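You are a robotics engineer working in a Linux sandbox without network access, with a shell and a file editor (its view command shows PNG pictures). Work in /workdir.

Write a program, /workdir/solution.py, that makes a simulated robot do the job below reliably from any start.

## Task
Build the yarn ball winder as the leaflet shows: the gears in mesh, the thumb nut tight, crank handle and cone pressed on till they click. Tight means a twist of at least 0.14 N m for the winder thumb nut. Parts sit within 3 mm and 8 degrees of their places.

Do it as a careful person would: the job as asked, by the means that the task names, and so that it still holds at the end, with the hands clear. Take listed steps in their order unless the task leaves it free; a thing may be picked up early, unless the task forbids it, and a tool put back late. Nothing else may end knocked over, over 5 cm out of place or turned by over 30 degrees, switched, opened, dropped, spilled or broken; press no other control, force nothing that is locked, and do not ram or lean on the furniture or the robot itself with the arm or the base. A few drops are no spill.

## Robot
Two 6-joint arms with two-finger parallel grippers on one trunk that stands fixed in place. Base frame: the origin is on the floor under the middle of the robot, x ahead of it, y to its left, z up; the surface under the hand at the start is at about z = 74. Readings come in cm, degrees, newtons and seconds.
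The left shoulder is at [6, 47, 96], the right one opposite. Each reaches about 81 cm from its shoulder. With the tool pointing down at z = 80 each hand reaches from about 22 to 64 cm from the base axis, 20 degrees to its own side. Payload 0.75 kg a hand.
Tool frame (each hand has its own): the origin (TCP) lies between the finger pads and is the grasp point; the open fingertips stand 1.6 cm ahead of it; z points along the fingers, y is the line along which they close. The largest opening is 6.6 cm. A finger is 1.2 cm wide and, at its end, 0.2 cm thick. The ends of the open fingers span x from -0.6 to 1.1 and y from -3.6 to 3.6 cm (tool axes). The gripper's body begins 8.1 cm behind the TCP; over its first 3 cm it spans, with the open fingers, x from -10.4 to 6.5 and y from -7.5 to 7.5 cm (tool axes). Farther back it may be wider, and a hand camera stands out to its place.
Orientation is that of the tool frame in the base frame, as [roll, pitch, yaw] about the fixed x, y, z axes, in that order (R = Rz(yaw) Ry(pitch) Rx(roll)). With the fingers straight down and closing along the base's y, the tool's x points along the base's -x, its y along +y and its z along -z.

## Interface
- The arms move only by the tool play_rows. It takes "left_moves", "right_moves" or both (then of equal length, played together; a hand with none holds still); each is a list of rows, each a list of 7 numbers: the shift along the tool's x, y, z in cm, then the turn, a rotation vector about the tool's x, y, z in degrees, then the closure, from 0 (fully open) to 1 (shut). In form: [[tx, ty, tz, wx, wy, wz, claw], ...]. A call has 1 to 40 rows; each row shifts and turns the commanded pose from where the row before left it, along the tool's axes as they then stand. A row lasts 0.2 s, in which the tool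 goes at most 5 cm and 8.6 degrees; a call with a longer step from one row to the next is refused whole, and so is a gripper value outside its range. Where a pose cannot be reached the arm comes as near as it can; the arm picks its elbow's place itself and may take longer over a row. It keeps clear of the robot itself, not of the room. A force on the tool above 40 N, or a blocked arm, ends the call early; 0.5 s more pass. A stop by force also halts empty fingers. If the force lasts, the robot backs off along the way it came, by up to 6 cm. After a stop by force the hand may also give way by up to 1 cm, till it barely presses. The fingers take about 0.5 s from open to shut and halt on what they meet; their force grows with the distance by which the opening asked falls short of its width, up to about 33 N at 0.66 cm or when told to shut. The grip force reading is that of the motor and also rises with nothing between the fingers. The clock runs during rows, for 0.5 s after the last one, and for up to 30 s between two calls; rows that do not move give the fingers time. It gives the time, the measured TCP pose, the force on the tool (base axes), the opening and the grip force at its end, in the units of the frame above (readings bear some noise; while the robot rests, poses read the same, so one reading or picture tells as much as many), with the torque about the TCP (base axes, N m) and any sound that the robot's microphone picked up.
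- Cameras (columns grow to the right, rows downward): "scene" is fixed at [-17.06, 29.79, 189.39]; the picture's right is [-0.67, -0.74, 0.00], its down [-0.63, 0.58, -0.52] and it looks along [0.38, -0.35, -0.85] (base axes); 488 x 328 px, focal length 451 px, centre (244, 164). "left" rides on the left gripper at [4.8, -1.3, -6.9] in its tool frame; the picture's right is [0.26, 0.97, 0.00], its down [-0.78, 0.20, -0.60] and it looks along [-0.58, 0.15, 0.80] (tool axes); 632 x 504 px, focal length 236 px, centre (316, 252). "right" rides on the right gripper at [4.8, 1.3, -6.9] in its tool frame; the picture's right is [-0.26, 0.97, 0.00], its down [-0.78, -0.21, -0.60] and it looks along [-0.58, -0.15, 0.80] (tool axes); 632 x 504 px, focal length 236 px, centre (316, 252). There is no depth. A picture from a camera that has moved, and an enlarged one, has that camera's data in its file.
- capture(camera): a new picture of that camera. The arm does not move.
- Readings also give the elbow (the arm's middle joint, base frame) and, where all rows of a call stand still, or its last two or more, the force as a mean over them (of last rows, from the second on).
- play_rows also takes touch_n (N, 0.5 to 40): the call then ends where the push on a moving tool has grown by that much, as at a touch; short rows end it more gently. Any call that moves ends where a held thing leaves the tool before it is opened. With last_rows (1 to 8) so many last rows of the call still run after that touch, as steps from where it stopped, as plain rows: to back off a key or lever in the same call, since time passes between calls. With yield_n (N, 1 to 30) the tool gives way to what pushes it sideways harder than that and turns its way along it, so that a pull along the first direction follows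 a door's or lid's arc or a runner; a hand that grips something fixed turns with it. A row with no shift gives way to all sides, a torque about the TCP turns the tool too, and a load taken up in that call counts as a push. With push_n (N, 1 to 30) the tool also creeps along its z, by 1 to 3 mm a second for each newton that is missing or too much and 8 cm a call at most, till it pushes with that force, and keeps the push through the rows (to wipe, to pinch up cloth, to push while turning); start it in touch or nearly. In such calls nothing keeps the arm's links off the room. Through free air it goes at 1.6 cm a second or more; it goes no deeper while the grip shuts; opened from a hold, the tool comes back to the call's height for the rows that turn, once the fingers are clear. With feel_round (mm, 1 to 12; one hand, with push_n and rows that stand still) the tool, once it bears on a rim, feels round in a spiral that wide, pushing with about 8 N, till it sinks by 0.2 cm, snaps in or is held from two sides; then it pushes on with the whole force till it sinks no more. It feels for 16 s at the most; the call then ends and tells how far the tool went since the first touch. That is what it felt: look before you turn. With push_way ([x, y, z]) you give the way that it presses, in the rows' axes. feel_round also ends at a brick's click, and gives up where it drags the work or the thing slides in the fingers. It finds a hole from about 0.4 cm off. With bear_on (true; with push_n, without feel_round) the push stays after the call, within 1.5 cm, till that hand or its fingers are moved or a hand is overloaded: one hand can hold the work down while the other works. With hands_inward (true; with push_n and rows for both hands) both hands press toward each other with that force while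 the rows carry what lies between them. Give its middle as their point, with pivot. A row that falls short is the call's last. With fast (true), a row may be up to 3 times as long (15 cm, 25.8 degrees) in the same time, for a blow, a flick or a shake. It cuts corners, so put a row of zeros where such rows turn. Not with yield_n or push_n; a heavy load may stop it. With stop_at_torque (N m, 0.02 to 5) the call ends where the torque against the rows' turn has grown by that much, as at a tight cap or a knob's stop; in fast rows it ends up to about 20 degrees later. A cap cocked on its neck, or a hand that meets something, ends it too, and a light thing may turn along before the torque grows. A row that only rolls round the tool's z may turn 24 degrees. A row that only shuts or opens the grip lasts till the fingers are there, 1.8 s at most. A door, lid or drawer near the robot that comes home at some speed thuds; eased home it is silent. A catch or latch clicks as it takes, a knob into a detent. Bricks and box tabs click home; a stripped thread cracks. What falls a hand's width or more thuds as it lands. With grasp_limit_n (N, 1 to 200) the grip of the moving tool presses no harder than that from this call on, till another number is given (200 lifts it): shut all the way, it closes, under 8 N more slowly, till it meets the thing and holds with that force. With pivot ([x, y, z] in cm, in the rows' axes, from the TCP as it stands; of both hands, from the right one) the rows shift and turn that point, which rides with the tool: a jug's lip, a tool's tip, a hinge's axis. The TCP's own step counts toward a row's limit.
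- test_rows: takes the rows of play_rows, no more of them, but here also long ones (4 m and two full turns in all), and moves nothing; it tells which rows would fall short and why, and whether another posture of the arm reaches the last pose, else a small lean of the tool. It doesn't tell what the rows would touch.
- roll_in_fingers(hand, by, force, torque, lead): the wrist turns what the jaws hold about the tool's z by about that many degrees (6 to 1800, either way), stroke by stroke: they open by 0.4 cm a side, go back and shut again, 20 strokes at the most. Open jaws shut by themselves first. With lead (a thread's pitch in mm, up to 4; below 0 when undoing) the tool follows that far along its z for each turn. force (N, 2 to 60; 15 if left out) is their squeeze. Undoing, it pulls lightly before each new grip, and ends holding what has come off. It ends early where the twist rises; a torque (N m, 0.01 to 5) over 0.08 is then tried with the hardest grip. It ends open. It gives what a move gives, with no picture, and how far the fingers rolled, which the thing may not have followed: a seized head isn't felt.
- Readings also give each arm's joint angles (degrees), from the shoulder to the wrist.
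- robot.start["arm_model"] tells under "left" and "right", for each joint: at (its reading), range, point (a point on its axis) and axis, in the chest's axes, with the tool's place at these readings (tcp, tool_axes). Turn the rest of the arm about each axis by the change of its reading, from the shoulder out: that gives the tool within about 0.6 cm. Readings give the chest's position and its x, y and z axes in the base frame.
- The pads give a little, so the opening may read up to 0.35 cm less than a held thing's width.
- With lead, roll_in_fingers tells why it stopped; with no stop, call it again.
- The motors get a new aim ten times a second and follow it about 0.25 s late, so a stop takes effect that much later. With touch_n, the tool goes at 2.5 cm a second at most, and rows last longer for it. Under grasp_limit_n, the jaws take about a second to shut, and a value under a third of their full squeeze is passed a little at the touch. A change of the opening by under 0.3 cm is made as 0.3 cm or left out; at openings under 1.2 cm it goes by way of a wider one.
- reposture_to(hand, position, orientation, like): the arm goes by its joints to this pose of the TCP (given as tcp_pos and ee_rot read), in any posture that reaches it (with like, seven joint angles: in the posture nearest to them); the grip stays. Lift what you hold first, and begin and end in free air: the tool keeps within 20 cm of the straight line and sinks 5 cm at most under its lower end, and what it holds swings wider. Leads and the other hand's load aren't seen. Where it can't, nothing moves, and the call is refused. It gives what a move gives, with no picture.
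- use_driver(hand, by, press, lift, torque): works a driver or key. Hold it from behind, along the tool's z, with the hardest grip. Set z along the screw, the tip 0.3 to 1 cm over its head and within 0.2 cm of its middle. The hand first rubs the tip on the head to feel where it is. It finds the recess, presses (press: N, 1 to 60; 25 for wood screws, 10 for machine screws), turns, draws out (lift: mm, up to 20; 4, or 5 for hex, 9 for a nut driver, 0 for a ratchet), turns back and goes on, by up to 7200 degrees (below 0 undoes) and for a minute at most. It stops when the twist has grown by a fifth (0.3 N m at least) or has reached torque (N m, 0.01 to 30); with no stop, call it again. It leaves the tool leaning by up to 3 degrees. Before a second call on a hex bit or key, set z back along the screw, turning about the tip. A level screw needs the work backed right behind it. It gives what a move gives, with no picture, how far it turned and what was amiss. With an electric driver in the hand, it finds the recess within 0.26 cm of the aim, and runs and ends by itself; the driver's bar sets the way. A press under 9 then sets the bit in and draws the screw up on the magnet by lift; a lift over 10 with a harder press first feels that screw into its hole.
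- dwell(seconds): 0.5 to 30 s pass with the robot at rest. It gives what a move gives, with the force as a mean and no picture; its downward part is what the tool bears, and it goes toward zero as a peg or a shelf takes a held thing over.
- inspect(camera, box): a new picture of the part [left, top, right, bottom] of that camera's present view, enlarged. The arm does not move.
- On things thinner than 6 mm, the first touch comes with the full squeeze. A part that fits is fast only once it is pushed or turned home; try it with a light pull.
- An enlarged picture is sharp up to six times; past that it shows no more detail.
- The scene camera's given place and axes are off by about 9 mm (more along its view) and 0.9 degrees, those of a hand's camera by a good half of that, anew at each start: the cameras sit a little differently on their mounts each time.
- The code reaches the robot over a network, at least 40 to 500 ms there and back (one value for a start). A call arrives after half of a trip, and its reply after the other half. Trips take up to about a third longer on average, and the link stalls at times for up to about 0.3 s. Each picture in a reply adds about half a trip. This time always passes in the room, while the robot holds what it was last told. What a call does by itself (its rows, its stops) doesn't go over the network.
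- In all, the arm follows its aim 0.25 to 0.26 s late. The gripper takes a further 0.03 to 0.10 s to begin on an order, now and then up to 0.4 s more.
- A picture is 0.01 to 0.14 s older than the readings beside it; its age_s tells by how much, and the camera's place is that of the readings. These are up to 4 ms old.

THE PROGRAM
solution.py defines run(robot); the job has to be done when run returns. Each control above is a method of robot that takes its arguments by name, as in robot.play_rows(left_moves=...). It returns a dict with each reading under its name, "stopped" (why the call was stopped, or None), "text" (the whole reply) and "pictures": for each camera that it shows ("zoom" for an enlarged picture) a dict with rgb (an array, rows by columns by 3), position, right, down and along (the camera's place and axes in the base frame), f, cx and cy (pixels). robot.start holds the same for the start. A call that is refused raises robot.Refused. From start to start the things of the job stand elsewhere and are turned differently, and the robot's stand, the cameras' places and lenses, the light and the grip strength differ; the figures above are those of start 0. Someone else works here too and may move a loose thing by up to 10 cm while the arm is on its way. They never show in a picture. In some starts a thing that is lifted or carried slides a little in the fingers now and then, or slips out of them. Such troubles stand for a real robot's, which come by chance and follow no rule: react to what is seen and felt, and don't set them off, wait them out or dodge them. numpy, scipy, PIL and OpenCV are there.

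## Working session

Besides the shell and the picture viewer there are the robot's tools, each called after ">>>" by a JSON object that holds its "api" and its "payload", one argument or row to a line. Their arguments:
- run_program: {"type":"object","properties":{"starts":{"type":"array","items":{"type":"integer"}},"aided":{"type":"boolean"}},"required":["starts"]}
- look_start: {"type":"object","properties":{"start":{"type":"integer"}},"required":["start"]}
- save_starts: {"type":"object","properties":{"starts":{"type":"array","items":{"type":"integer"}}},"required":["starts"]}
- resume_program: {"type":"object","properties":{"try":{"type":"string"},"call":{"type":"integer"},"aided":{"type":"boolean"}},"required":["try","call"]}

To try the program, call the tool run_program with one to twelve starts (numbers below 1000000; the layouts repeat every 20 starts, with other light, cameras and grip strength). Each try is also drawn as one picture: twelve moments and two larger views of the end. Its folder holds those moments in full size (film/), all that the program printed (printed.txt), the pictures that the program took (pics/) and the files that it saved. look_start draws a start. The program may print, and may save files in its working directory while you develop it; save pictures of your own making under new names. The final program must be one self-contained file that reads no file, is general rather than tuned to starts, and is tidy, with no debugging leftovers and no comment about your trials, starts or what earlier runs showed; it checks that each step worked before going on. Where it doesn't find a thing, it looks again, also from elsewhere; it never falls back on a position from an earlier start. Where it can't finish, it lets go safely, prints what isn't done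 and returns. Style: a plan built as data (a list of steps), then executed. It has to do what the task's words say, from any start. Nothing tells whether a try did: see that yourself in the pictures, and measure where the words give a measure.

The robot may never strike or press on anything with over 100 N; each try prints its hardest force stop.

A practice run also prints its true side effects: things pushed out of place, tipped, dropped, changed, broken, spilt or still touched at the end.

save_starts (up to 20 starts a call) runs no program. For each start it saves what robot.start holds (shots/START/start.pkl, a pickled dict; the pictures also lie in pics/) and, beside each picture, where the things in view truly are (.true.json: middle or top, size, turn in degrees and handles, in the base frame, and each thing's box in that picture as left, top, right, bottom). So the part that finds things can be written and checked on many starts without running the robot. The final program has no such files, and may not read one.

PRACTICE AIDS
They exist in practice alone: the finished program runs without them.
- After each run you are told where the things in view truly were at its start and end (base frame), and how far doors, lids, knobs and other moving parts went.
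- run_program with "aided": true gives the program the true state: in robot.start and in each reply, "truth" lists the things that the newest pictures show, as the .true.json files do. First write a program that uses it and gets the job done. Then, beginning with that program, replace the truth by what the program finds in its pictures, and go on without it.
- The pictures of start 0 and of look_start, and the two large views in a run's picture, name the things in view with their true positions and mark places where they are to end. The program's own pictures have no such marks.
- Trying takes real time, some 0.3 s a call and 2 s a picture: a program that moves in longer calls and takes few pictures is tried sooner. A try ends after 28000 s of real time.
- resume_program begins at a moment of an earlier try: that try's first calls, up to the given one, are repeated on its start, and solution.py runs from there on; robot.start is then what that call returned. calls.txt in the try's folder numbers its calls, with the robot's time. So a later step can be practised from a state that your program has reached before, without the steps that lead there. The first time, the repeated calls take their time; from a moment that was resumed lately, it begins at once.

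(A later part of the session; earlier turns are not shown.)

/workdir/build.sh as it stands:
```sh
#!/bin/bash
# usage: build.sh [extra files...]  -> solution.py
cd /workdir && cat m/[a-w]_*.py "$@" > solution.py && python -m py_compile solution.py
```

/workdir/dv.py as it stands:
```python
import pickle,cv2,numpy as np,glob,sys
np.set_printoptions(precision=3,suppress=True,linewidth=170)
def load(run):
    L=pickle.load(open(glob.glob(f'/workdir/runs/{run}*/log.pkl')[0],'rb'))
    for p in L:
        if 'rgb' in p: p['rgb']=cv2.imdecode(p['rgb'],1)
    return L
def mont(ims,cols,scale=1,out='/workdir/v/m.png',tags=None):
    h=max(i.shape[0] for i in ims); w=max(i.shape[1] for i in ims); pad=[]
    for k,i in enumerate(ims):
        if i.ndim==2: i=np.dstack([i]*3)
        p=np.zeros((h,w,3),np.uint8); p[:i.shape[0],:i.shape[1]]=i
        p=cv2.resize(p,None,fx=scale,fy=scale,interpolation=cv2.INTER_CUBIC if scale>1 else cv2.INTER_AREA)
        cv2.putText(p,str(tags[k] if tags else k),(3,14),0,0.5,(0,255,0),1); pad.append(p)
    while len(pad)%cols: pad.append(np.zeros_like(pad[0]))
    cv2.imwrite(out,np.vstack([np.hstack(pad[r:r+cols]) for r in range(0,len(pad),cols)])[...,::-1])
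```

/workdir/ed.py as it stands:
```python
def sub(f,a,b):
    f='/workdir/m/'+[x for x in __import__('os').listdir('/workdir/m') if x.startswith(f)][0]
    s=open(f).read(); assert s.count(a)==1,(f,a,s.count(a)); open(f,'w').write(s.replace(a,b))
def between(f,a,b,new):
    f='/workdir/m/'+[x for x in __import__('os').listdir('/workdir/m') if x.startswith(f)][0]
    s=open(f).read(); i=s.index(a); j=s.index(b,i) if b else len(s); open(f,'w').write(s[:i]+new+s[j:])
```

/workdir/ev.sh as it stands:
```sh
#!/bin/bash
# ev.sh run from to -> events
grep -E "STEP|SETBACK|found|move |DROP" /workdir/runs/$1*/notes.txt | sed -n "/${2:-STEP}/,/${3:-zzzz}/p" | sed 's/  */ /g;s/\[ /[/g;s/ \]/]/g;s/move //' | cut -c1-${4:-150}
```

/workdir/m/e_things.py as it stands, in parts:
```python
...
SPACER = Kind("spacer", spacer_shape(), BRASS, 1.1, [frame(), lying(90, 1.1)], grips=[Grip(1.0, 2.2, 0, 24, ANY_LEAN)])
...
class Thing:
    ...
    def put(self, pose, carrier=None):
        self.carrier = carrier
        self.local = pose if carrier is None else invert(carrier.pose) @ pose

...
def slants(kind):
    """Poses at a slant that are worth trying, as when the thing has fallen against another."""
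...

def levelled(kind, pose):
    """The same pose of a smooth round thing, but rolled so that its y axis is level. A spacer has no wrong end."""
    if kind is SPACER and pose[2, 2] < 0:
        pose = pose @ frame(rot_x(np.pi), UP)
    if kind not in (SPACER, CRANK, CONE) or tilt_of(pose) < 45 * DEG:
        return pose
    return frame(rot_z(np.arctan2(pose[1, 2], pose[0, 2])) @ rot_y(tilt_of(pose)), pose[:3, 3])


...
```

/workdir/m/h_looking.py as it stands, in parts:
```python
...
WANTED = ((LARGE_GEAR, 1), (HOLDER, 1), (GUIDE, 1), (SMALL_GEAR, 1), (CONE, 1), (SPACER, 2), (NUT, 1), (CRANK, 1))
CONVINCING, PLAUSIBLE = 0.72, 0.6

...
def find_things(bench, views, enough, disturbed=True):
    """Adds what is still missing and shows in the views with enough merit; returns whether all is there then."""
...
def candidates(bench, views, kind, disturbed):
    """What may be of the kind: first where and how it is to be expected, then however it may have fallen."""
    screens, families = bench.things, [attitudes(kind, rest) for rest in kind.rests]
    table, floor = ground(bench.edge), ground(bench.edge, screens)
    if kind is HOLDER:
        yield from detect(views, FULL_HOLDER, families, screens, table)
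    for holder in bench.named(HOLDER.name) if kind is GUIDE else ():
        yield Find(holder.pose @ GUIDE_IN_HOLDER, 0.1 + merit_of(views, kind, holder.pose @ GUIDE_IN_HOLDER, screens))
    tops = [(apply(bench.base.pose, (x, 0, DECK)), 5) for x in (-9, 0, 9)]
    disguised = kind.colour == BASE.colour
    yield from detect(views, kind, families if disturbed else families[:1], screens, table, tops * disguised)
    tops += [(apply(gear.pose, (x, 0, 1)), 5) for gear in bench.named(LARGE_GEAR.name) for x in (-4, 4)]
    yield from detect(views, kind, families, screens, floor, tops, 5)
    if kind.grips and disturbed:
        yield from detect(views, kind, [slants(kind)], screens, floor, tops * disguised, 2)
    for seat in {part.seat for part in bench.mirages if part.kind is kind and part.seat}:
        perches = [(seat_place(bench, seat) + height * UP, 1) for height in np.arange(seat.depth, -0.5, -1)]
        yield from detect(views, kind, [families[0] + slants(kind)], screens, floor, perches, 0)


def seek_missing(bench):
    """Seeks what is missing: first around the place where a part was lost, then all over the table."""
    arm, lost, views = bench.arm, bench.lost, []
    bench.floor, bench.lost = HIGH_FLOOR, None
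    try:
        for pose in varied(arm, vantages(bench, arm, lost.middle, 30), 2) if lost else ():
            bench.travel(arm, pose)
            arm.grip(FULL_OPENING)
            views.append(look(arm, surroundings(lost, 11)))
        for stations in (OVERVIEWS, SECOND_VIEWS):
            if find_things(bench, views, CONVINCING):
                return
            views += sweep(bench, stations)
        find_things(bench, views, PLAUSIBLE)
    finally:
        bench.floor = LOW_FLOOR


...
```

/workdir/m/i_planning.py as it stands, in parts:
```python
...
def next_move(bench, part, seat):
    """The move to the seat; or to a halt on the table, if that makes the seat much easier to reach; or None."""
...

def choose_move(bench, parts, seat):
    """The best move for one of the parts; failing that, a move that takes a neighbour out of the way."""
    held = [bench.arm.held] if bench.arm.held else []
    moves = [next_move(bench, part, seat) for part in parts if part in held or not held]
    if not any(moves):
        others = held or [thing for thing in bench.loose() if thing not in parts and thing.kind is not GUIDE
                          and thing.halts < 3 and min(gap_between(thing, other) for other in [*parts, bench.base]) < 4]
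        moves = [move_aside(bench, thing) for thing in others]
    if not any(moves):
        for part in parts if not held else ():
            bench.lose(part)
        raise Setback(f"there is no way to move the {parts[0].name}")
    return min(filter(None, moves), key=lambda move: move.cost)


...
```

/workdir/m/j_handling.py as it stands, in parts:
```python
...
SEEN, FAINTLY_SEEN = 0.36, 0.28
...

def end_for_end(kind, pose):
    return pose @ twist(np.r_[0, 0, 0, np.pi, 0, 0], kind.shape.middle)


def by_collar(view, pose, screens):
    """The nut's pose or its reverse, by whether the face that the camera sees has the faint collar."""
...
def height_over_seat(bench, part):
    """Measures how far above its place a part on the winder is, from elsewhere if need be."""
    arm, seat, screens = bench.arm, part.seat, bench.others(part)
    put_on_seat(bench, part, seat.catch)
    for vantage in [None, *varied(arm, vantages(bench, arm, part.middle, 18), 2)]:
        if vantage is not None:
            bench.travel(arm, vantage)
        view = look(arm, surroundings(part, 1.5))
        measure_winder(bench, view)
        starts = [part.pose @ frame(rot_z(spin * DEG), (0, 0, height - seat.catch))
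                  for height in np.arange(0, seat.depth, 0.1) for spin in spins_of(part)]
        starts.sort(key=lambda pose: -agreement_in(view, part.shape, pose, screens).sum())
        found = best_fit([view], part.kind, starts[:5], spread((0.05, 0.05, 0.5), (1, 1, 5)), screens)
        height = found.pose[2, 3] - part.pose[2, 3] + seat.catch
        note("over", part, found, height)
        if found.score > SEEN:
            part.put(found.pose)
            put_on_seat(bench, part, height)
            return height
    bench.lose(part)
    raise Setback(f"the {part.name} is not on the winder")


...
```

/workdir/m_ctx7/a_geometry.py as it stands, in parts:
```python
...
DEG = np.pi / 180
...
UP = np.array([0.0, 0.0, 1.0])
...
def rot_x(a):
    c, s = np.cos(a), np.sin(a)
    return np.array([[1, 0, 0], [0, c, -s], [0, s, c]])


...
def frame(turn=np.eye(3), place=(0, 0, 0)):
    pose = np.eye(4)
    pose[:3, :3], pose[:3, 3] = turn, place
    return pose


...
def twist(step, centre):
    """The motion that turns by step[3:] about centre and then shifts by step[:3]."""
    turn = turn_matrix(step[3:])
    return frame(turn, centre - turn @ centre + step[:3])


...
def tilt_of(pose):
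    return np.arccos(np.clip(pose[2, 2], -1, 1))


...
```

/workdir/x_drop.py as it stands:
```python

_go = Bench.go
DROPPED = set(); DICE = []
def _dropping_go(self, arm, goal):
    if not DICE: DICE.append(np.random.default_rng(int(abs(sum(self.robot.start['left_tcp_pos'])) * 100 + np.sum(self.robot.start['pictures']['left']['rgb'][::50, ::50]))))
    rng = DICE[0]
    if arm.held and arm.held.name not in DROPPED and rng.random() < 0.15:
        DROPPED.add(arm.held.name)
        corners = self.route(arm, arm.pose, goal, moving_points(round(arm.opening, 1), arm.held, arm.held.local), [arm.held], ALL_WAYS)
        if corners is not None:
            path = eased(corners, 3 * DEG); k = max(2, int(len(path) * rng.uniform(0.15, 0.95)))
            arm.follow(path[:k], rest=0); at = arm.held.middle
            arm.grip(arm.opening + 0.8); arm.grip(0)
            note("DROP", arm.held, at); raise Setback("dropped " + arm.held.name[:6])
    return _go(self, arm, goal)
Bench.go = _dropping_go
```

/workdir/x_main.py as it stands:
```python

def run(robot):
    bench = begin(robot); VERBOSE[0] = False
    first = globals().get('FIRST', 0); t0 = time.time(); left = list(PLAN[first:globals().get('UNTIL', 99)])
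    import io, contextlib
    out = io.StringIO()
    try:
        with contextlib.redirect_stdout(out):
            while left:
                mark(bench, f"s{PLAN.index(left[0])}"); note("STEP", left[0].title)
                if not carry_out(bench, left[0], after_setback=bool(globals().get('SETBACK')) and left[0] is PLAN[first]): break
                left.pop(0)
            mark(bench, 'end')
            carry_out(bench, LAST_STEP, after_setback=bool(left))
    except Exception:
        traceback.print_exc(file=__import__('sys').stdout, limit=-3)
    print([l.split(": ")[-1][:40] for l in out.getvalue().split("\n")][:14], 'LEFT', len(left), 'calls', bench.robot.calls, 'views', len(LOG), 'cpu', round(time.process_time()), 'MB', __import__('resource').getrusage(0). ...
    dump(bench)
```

```bash
cd /workdir && python - <<'E'
from ed import *
sub('h_', 'CONVINCING, PLAUSIBLE = 0.72, 0.6', 'CONVINCING, PLAUSIBLE, DOUBTFUL = 0.72, 0.6, 0.5')
sub('h_', '''        find_things(bench, views, PLAUSIBLE)
    finally''', '''        if not find_things(bench, views, PLAUSIBLE):
            find_things(bench, views, DOUBTFUL)
    finally''')
sub('h_', '[families[0] + slants(kind)]', '[sum(families, slants(kind))]')
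sub('j_', '''        if found.score > SEEN:
            part.put(found.pose)
''', '''        if found.score > SEEN and height > -0.35:
            part.put(found.pose)
''')
sub('j_', 'is not on the winder")', 'does not sit on the winder as it should")')
sub('e_', 'if kind is SPACER and pose[2, 2] < 0:', 'if kind is SPACER and pose[2, 2] < -0.7:')
sub('i_', '''def choose_move(bench, parts, seat):''', '''def by_either_end(bench, part, seat):
    """The next move for a spacer on its rim, for which either end will do as the top."""
    options = []
    for pose in (part.pose, end_for_end(part.kind, part.pose)):
        part.put(pose)
        options.append((next_move(bench, part, seat), pose))
    move, pose = min(options, key=lambda option: option[0].cost if option[0] else np.inf)
    part.put(pose)
    return move


def choose_move(bench, parts, seat):''')
sub('i_', '''    moves = [next_move(bench, part, seat) for part in parts if part in held or not held]
''', '''    on_rim = [part for part in parts if part.kind is SPACER and tilt_of(part.pose) > 45 * DEG and not held]
    moves = [(by_either_end if part in on_rim else next_move)(bench, part, seat)
             for part in parts if part in held or not held]
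''')
sub('j_', '''def end_for_end(kind, pose):
    return pose @ twist(np.r_[0, 0, 0, np.pi, 0, 0], kind.shape.middle)


''', '')
sub('e_', '''def levelled(''', '''def end_for_end(kind, pose):
    return pose @ twist(np.r_[0, 0, 0, 0, np.pi, 0], kind.shape.middle)


def levelled(''')
sub('e_', 'pose = pose @ frame(rot_x(np.pi), UP)', 'pose = end_for_end(kind, pose)')
E
./ev.sh 032_start67 "STEP cone" "STEP yarn"; ./ev.sh 032_start62 "STEP yarn"; ./ev.sh 032_start61 "STEP yarn"; grep -h " over " runs/03[02]*/notes.txt | awk '{s=$0; h=$NF; for(i=1;i<=NF;i++) if($i ~ /^s0\./) sc=substr($i,2); if (sc>0.36 && h<-0.15) print $4,$5,sc,h}' | sort | uniq -c | sort -k5 | awk '{print $2,$3,$NF}' | tr '\n' ';'
```

```text
c512 v161 STEP cone pressed on to the small gear
c512 v161 cone right take table 51 52 2.54 4.72 [45.04 -30.44 76.49] [46. -44.5 74.] 0
c522 v164 cone right held table 50 52 1.43 4.60 [44.79 -30.42 78.06] [46. -44.5 74.] 0
c525 v164 DROP cone [45.28 -31.3 83.15]
c525 v164 SETBACK dropped cone
c536 v166 found cone 0.93 [35.88 -43.09 76.49] 102.00
c536 v166 cone right take table 51 52 2.25 4.72 [35.88 -43.09 76.49] [38.5 -44.5 74.] 0
c546 v169 cone right held table 51 51 1.29 4.50 [35.74 -43.09 77.99] [38.5 -44.5 74.] 0
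c555 v171 cone right take seat 8 8 0.40 4.72 [38.79 -44.31 78.5] [48.01 -9.78 79.13] 0
c565 v174 cone right held seat 8 8 0.34 4.80 [38.58 -44.38 79.95] [48.01 -9.78 79.13] 0
c581 v178 DROP2 cone [0.4 0.05 0.4]
c581 v178 SETBACK dropped2 cone
c594 v184 SETBACK the cone is not on the winder
c601 v186 found cone 0.81 [56.24 -8.99 77.33] 115.07
c601 v186 cone right take table 22 28 6.13 4.72 [56.24 -8.99 77.33] [51. -48.85 77.42] 102
c611 v189 SETBACK there is no way to the cone
c614 v189 cone right held table 21 27 5.38 4.40 [56.4 -9.57 78.55] [51. -48.85 77.42] 102
c622 v191 cone right take table 50 52 2.16 4.72 [51.79 -44.46 76.49] [51. -44.5 74.] 0
c633 v194 cone right held table 49 51 1.30 4.50 [51.77 -44.29 78.05] [51. -44.5 74.] 0
c642 v196 cone right take seat 8 8 0.33 4.72 [51.31 -44.41 78.51] [48.01 -9.82 79.13] 0
c652 v199 cone right held seat 8 8 0.27 4.80 [51.27 -44.47 80.08] [48.01 -9.82 79.13] 0
c667 v207 cone right take table 8 8 0.94 4.72 [47.97 -9.98 84.91] [53.5 -42. 74.] 0
c677 v210 cone right held table 8 8 0.88 4.80 [48.12 -9.63 87.59] [53.5 -42. 74.] 0
c685 v212 cone right take seat 8 8 0.31 4.72 [53.62 -41.98 78.48] [47.98 -9.95 79.19] 0
c696 v215 cone right held seat 8 9 0.26 4.80 [53.62 -42.25 80.12] [47.98 -9.95 79.19] 0
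c712 v223 cone right take table 8 8 0.94 4.72 [48.02 -9.89 84.79] [53.5 -42. 74.] 0
c722 v226 cone right held table 6 8 0.88 4.80 [47.85 -9.73 87.6] [53.5 -42. 74.] 0
c730 v228 cone right take seat 8 8 0.32 4.72 [53.47 -42.08 78.48] [48.02 -9.87 79.19] 0
c740 v231 SETBACK the cone does not get to its place
c743 v231 cone right held seat 7 8 0.25 4.80 [52.78 -42.2 81.15] [48.02 -9.87 79.19] 0
c758 v239 cone right take table 8 8 0.94 4.72 [47.99 -9.8 84.68] [58.5 -39.5 74.] 0
c768 v242 cone right held table 7 8 0.88 4.80 [47.91 -9.67 87.54] [58.5 -39.5 74.] 0
c776 v244 cone right take seat 8 8 0.31 4.72 [58.69 -39.51 78.52] [47.99 -9.82 79.2] 0
c787 v247 cone right held seat 8 8 0.24 4.80 [58.58 -39.43 79.99] [47.99 -9.82 79.2] 0
c820 v257 STEP yarn guide in its slot
c423 v146 STEP yarn guide in its slot
c423 v146 yarn guide left take seat 16 16 1.08 3.20 [44.61 7.63 79.75] [37.87 -6.64 75.98] 0
c434 v149 yarn guide left held seat 16 17 0.93 3.20 [44.3 7.81 81.69] [37.87 -6.64 75.98] 0
c454 v155 DROP2 yarn guide [0. 0. 0.4]
c454 v155 SETBACK dropped2 yarn g
c457 v155 yarn guide left held seat 17 18 12.87 3.20 [37.7 -6.34 84.97] [37.76 -6.44 75.61] 0
c460 v157 SETBACK the yarn guide has swung in the fingers
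c463 v157 yarn guide left held table 19 36 6.80 3.20 [37.77 -6.92 85.38] [31. 8. 75.6] 0
c471 v159 SETBACK the yarn guide is not where it was
c479 v161 found holder 0.92 [44.91 4.03 75.6] 0.00
c479 v161 found yarn guide 0.76 [27.89 6.14 75.26] 89.68
c479 v161 yarn guide left take table 9 0 9.85 3.20 [27.89 6.14 75.26] [33.08 11.59 74.8] 90
c489 v164 yarn guide left held table 1 3 9.76 3.20 [27.77 6.3 77.19] [33.08 11.59 74.8] 90
c497 v166 yarn guide left take seat 24 66 9.71 3.20 [31.04 7.99 74.54] [37.76 -6.52 75.61] 0
c507 v169 yarn guide left held seat 24 67 9.47 3.20 [30.89 8.27 77.25] [37.76 -6.52 75.61] 0
c588 v178 STEP yarn guide in its slot
c588 v178 yarn guide left take seat 24 24 2.19 3.20 [54.81 15.03 79.75] [48.35 -1.45 76.] 0
c601 v181 yarn guide left held seat 24 24 1.88 3.20 [54.72 15.25 81.89] [48.35 -1.45 76.] 0
c617 v185 DROP2 yarn guide [0.2 0.03 0.4]
c617 v185 SETBACK dropped2 yarn g
c630 v191 SETBACK the yarn guide is not on the winder
c638 v193 found holder 0.85 [53.91 12.34 75.6] 0.00
c638 v193 found yarn guide 0.87 [48.3 -4.71 80.28] 35.48
c638 v193 yarn guide left take seat 31 66 10.25 3.20 [48.3 -4.71 80.28] [48.31 -1.37 75.96] 0
c648 v196 yarn guide left held seat 30 66 9.27 3.20 [48.03 -4.23 82.53] [48.31 -1.37 75.96] 0
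thumb nut -0.56;thumb nut -0.58;thumb nut -0.59;thumb nut -0.59;thumb nut -0.60;thumb nut -0.60;thumb nut -0.62;thumb nut -0.63;thumb nut -0.64;thumb nut -0.64;thumb nut -0.64;thumb nut -0.65;thumb nut -0.66;thumb nut -0.67;thumb nut -0.69;thumb nut -0.69;thumb nut -0.70;thumb nut -0.71;thumb nut -0.71;thumb nut -0.73;thumb nut -0.74;thumb nut -0.74;thumb nut -0.75;thumb nut -0.77;thumb nut -0.78;thumb nut -0.79;thumb nut -0.82;
```

```bash
cd /workdir && sed -n '/^c652 /,/^c820 /p' runs/032_start67/notes.txt | grep -E "lined|lower|over|push|base base|small gear" | sed 's/  */ /g;s/\[ /[/g' | cut -c1-120; python dv3.py 032_start67 "[203,204,205,207,255,256]" 3 0.66
```

```text
c655 v201 gear small gear s0.60 n16 d[-0. -0.06 0.06] [-0. 0. -12.8]
c655 v201 base base s0.69 n367 d[-0. -0.01 0.05] [-0.2 -0.1 -0.1]
c656 v201 lined [-0.07 0.03 2.07]
c659 v203 gear small gear s0.00 n0 d[-0. -0. 0.] [0. -0. -10.3]
c659 v203 base base s0.69 n292 d[-0.04 -0.03 -0.04] [0.3 -0.2 -0.1]
c659 v203 lower 1.20 [-0.02 0.02 1.1 ] [-0.41 0.23 0.08] [-4.3 -3.2 2.3]
c662 v205 gear small gear s0.00 n0 d[0. 0. 0.] [0. 0. -10.3]
c662 v205 base base s0.69 n285 d[-0. -0.01 -0.06] [-0.1 0. -0.1]
c662 v205 lower 0.00 [0.06 0.04 0.99] [-2.42 1.83 -0.06] [2. 3.4 14.7]
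c667 v207 gear small gear s0.00 n0 d[0. 0. -0.] [0. 0. -10.3]
c667 v207 base base s0.61 n442 d[-0. -0.07 0.1 ] [0.1 0.1 -0. ]
c667 v207 over cone s0.59 n139 d[-0.03 0.14 1.07] [-0.6 -1. -0.1] 1.27
c699 v217 gear small gear s0.00 n0 d[0. 0. 0.] [0. 0. -5.1]
c699 v217 base base s0.68 n358 d[0.01 0.05 0.06] [-0.4 0.2 0. ]
c701 v217 lined [-0.05 0.02 2.16]
c704 v219 gear small gear s0.00 n0 d[0. 0. 0.] [-0. -0. -10.3]
c704 v219 base base s0.67 n315 d[-0.02 0.01 -0. ] [0.1 0. 0.1]
c704 v219 lower 1.20 [0.02 0.06 1.27] [0.06 -0.12 -0.3 ] [-0.6 0.6 4.2]
c707 v221 gear small gear s0.00 n0 d[-0. 0. 0.] [-0. -0. -10.3]
c707 v221 base base s0.70 n289 d[0.02 0.01 -0.04] [-0.1 0.1 -0.1]
c707 v221 lower 0.00 [0.05 0.05 0.95] [-1.81 1.42 0.33] [3.2 3.3 13.7]
c712 v223 gear small gear s0.00 n0 d[-0. -0. -0.] [-0. -0. -10.3]
c712 v223 base base s0.76 n424 d[0.03 0.01 -0.01] [0.3 -0.3 0.1]
c712 v223 over cone s0.70 n140 d[-0.08 0.13 0.95] [-1.4 -0.4 -0.1] 1.15
c746 v233 gear small gear s0.00 n0 d[0.16 0.03 0.03] [0. 0. -10.1]
c746 v233 base base s0.69 n437 d[-0.02 -0.01 0.05] [-0.4 0.2 0. ]
c747 v233 lined [-0.05 0.05 2.23]
c750 v235 gear small gear s0.00 n0 d[0. -0. 0.] [-0. -0. -10.3]
c750 v235 base base s0.70 n398 d[-0. -0. 0.02] [0.1 0.2 0. ]
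c750 v235 lower 1.20 [-0.04 0.05 1.22] [-0.19 -0.21 -0.38] [0.6 0.9 2.9]
c753 v237 gear small gear s0.00 n0 d[-0. -0. 0.] [-0.1 -0. -10.3]
c753 v237 base base s0.67 n383 d[-0.03 0.06 -0.08] [0. -0.4 -0.1]
c753 v237 lower 0.00 [0.05 0.03 0.94] [-1.35 1.48 0.62] [1.4 1.5 12.4]
c758 v239 gear small gear s0.00 n0 d[0. -0. -0.] [0. -0. -10.3]
c758 v239 base base s0.76 n488 d[0.01 -0. 0.03] [-0. 0.1 0.1]
c758 v239 over cone s0.72 n141 d[-0.05 0.12 0.83] [-1.6 -0.1 0. ] 1.03
c790 v249 gear small gear s0.00 n0 d[0. -0. 0.] [-0. -0. -10.3]
c790 v249 base base s0.74 n411 d[0.02 -0.03 -0.04] [0.3 -0.1 0. ]
c793 v249 lined [-0.23 -0.17 2.19]
c796 v251 gear small gear s0.00 n0 d[-0. 0. 0.] [0. 0. -10.3]
c796 v251 base base s0.72 n397 d[-0.02 -0.01 0.01] [-0. 0. 0.]
c796 v251 lower 1.20 [-0.02 0.03 1.27] [-0.23 0.42 -0.06] [-5.8 -4.8 1.8]
c799 v253 gear small gear s0.00 n0 d[0. -0. 0.] [0. 0. -10.3]
c799 v253 base base s0.74 n380 d[0.02 0.01 -0.03] [0. -0. -0.]
c799 v253 lower 0.00 [0.05 0.05 0.2 ] [-0.65 0.6 0.1 ] [5.9 5.4 8.1]
c804 v255 gear small gear s0.00 n0 d[0. -0. 0.] [0. 0. -10.3]
c804 v255 base base s0.78 n484 d[0. -0.03 0.04] [-0. 0.1 0. ]
c804 v255 over cone s0.74 n138 d[0. 0.04 0.07] [-0.1 -0.2 -0. ] 0.27
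c807 v257 gear small gear s0.00 n0 d[-0. -0. 0.] [-0. 0. -10.3]
c807 v257 base base s0.73 n416 d[-0.01 0.04 -0.06] [-0.2 -0.1 0. ]
c807 v257 over cone s0.75 n132 d[0.03 0.06 0.14] [0.1 0. 0. ] 0.34
c813 v257 push 8 [0.23 0.11 0.18] None
c814 v257 push 12 [0.31 0.18 0.21] None
c815 v257 push 15 [0.5 0.25 0.15] None
c816 v257 push 18 [0.68 0.31 0.12] None
c817 v257 push 21 [0.66 0.3 0.07] snap None
```

View /workdir/v/m.png

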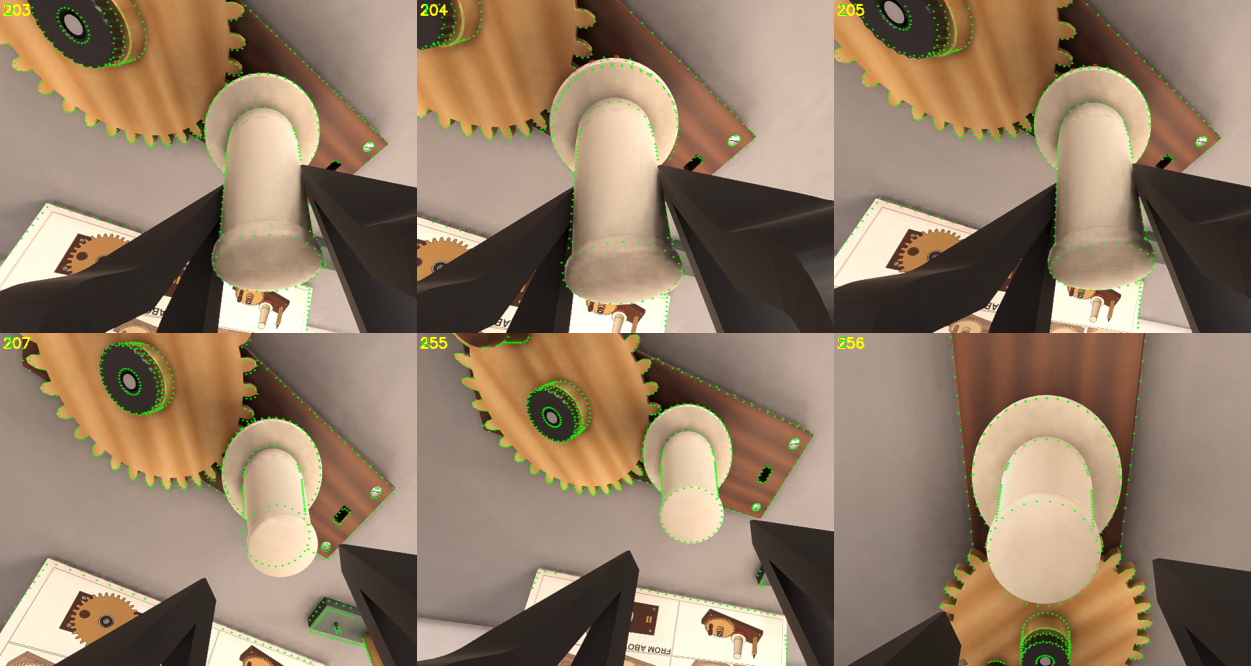

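```bash
cd /workdir && for f in runs/02[6-9]*/notes.txt runs/03*/notes.txt; do echo -n "${f:5:11}: "; grep -E "over (cone|crank)|STEP (cone|yarn)" $f | awk '{if ($3=="STEP") printf "| "; else printf "%s ", $NF}'; echo; done | awk '{n=0; for(i=2;i<=NF;i++) if($i+0>0.45) n=1; if(n) print}'; grep -h -A3 "lower 0.00" runs/02[7-9]*/notes.txt runs/03*/notes.txt | grep "lower 0.00" | sed 's/  */ /g;s/\[ /[/g' | awk '{print $7}' | tr -d ']' | sort -n | tr '\n' ' '
```

```text
026_start3/: 0.00 0.00 -0.19 0.00 0.00 -0.22 0.50 0.00 2.35 0.21 0.17 -0.09 | 0.49 0.35 0.24 | 
028_start49: 0.09 -0.03 0.69 -0.17 -0.27 | 0.27 0.29 0.18 | 
032_start67: 0.00 0.02 | 0.43 1.99 1.55 1.27 1.15 1.03 0.27 0.34 | 
0.2 0.2 0.21 0.22 0.22 0.22 0.22 0.23 0.23 0.23 0.23 0.24 0.24 0.24 0.24 0.24 0.25 0.25 0.25 0.25 0.26 0.27 0.27 0.27 0.27 0.28 0.28 0.29 0.29 0.3 0.3 0.3 0.31 0.32 0.37 0.43 0.94 0.95 0.99 
```

```bash
cd /workdir && ./build.sh x_dev.py x_drop.py x_main.py && (timeout 560 python t21.py "range(0,20,2)" > /tmp/a.out 2>&1 & timeout 560 python t21.py "range(1,20,2)" > /tmp/b.out 2>&1; wait); cat /tmp/a.out /tmp/b.out | sort -n | cut -c1-230
```

```text
0 [crank L41/46^] spa:R8/8(0.6) spa:R16/16(1.6) lar:R0/0(0.3) sma:R16/16(1.3) thu:R0/0(0.3) cra:R0/0(0.2) con:R50/52^R0/0(0.1) yar:L8/8(0.6) 88s
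1 spa:L16/16^R8/8(0.6) spa:R24/24(2.0) lar:R0/0(0.4) sma:R40/40^R8/8(0.6) thu:L8/8^R0/0(0.2) cra:L35/52^R0/0(0.3) con:R22/12_R50/52^R8/8(0.3) yar:L24/24(2.2) 78s
2 spa:R0/0(0.3) spa:R8/8(0.7) lar:R0/0(0.4) sma:R24/24(2.1) thu:R0/0(0.3) cra:R47/40^R0/0(0.2) con:R51/52^R0/0(0.1) yar:L15/16(1.1) 63s
3 spa:R8/8(0.7) spa:R8/8(1.0) lar:R0/0(0.4) sma:R16/16(1.6) thu:R0/0(0.4) cra:L35/35_R35/52^R0/0(0.2) con:R4/4_R51/52^R0/0(0.3) yar:L24/24(2.1) 67s
4 [coneR36/66^] spa:R0/0(0.5) spa:R40/40^R0/0(0.4) lar:R0/0(0.3) sma:R0/0(0.5) thu:R24/24^R0/0(0.1) cra:R35/52^R0/0(0.2) con:R8/8(0.3) yar:L46/46(5.6) 75s
5 spa:R16/16(1.1) spa:L32/32^R0/0(0.6) lar:R0/0(0.5) sma:R46/46^R8/8(1.0) thu:R0/0(1.3) cra:R15/3_R41/46^R8/8(0.5) con:R50/52^R16/16(0.8) yar:L46/46(6.1) 63s
6 spa:R0/0(0.6) spa:L0/0^R0/0(0.4) lar:R0/0(0.3) sma:R16/16(1.1) thu:R16/16^R0/0(0.2) cra:R35/52^R0/0(0.2) con:R48/58^R0/0(0.4) yar:L16/16(1.0) 68s
7 spa:R8/8(0.6) spa:R16/16(1.2) lar:R8/8(0.6) sma:L8/8^R8/8(0.7) thu:R0/0(0.2) cra:R~36/66(23.1) con:R51/52^R8/8(0.4) yar:L24/24(2.2) 52s
8 spa:R0/0(0.5) spa:R8/8(0.7) lar:R0/0(0.3) sma:R8/8(0.7) thu:R0/0(0.2) cra:L8/3_L41/46^R0/0(0.3) con:R53/52^R0/0(0.2) yar:L32/32(2.9) 58s
9 [crank L20/3_] spa:R8/8(0.7) spa:L24/24^R0/0(0.4) lar:R0/0(0.4) sma:R8/8(0.6) thu:R0/0(0.8) cra:L41/46^R0/0(0.3) con:R51/52^R8/8(0.4) yar:L32/32(2.7) 74s
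10 spa:R0/0(0.4) spa:R8/8(0.6) lar:R0/0(0.3) sma:R0/0(0.4) thu:R0/0(0.1) cra:R35/52^R0/0(0.2) con:R51/52^R0/0(0.1) yar:L24/24(1.9) 53s
11 [crank R3/3_] spa:R0/0(0.4) spa:R0/0(0.4) lar:R1/0(0.4) sma:R8/8(0.6) thu:R0/0(0.3) cra:R41/46^R0/0(0.2) con:R4/4_R51/52^R0/0(0.1) yar:L25/24(2.3) 81s
12 spa:R0/0(0.4) spa:R0/0(0.5) lar:R0/0(0.5) sma:R32/32^R0/0(0.4) thu:R0/0(0.1) cra:R9/5_R47/40^R0/0(0.2) con:R51/52^R0/0(0.1) yar:L16/16^R8/8(1.1) 61s
13 spa:R8/8(0.7) spa:R0/0(0.4) lar:R0/0(0.3) sma:R8/8(0.6) thu:R0/0(0.2) cra:R11/11_R47/40^R0/0(0.3) con:R51/52^R8/8(0.4) yar:L24/24(2.5) 59s
14 spa:L16/16^R8/8(0.7) spa:L32/32^R0/0(0.4) lar:R0/0(0.4) sma:R8/8(0.7) thu:R16/16^R0/0(0.2) cra:L41/46^R0/0(0.3) con:R51/52^R8/8(0.3) yar:L24/24(1.9) 70s
15 [coneR10/4_] spa:R8/8(0.7) spa:L8/8^R0/0(0.5) lar:R0/0(0.3) sma:R0/0(0.4) thu:R8/8^R0/0(0.1) cra:L41/46^R0/0(0.2) con:R50/52^R8/8(0.2) yar:L16/16(0.9) 83s
```

```bash
cd /workdir && sed -i 's/rng.random() < 0.15/rng.random() < 0.3/; s/rng.uniform(0.15, 0.95)/rng.uniform(0.15, 0.7)/' x_drop.py && ./build.sh x_dev.py x_drop.py x_main.py && echo built
```

```text
built
```

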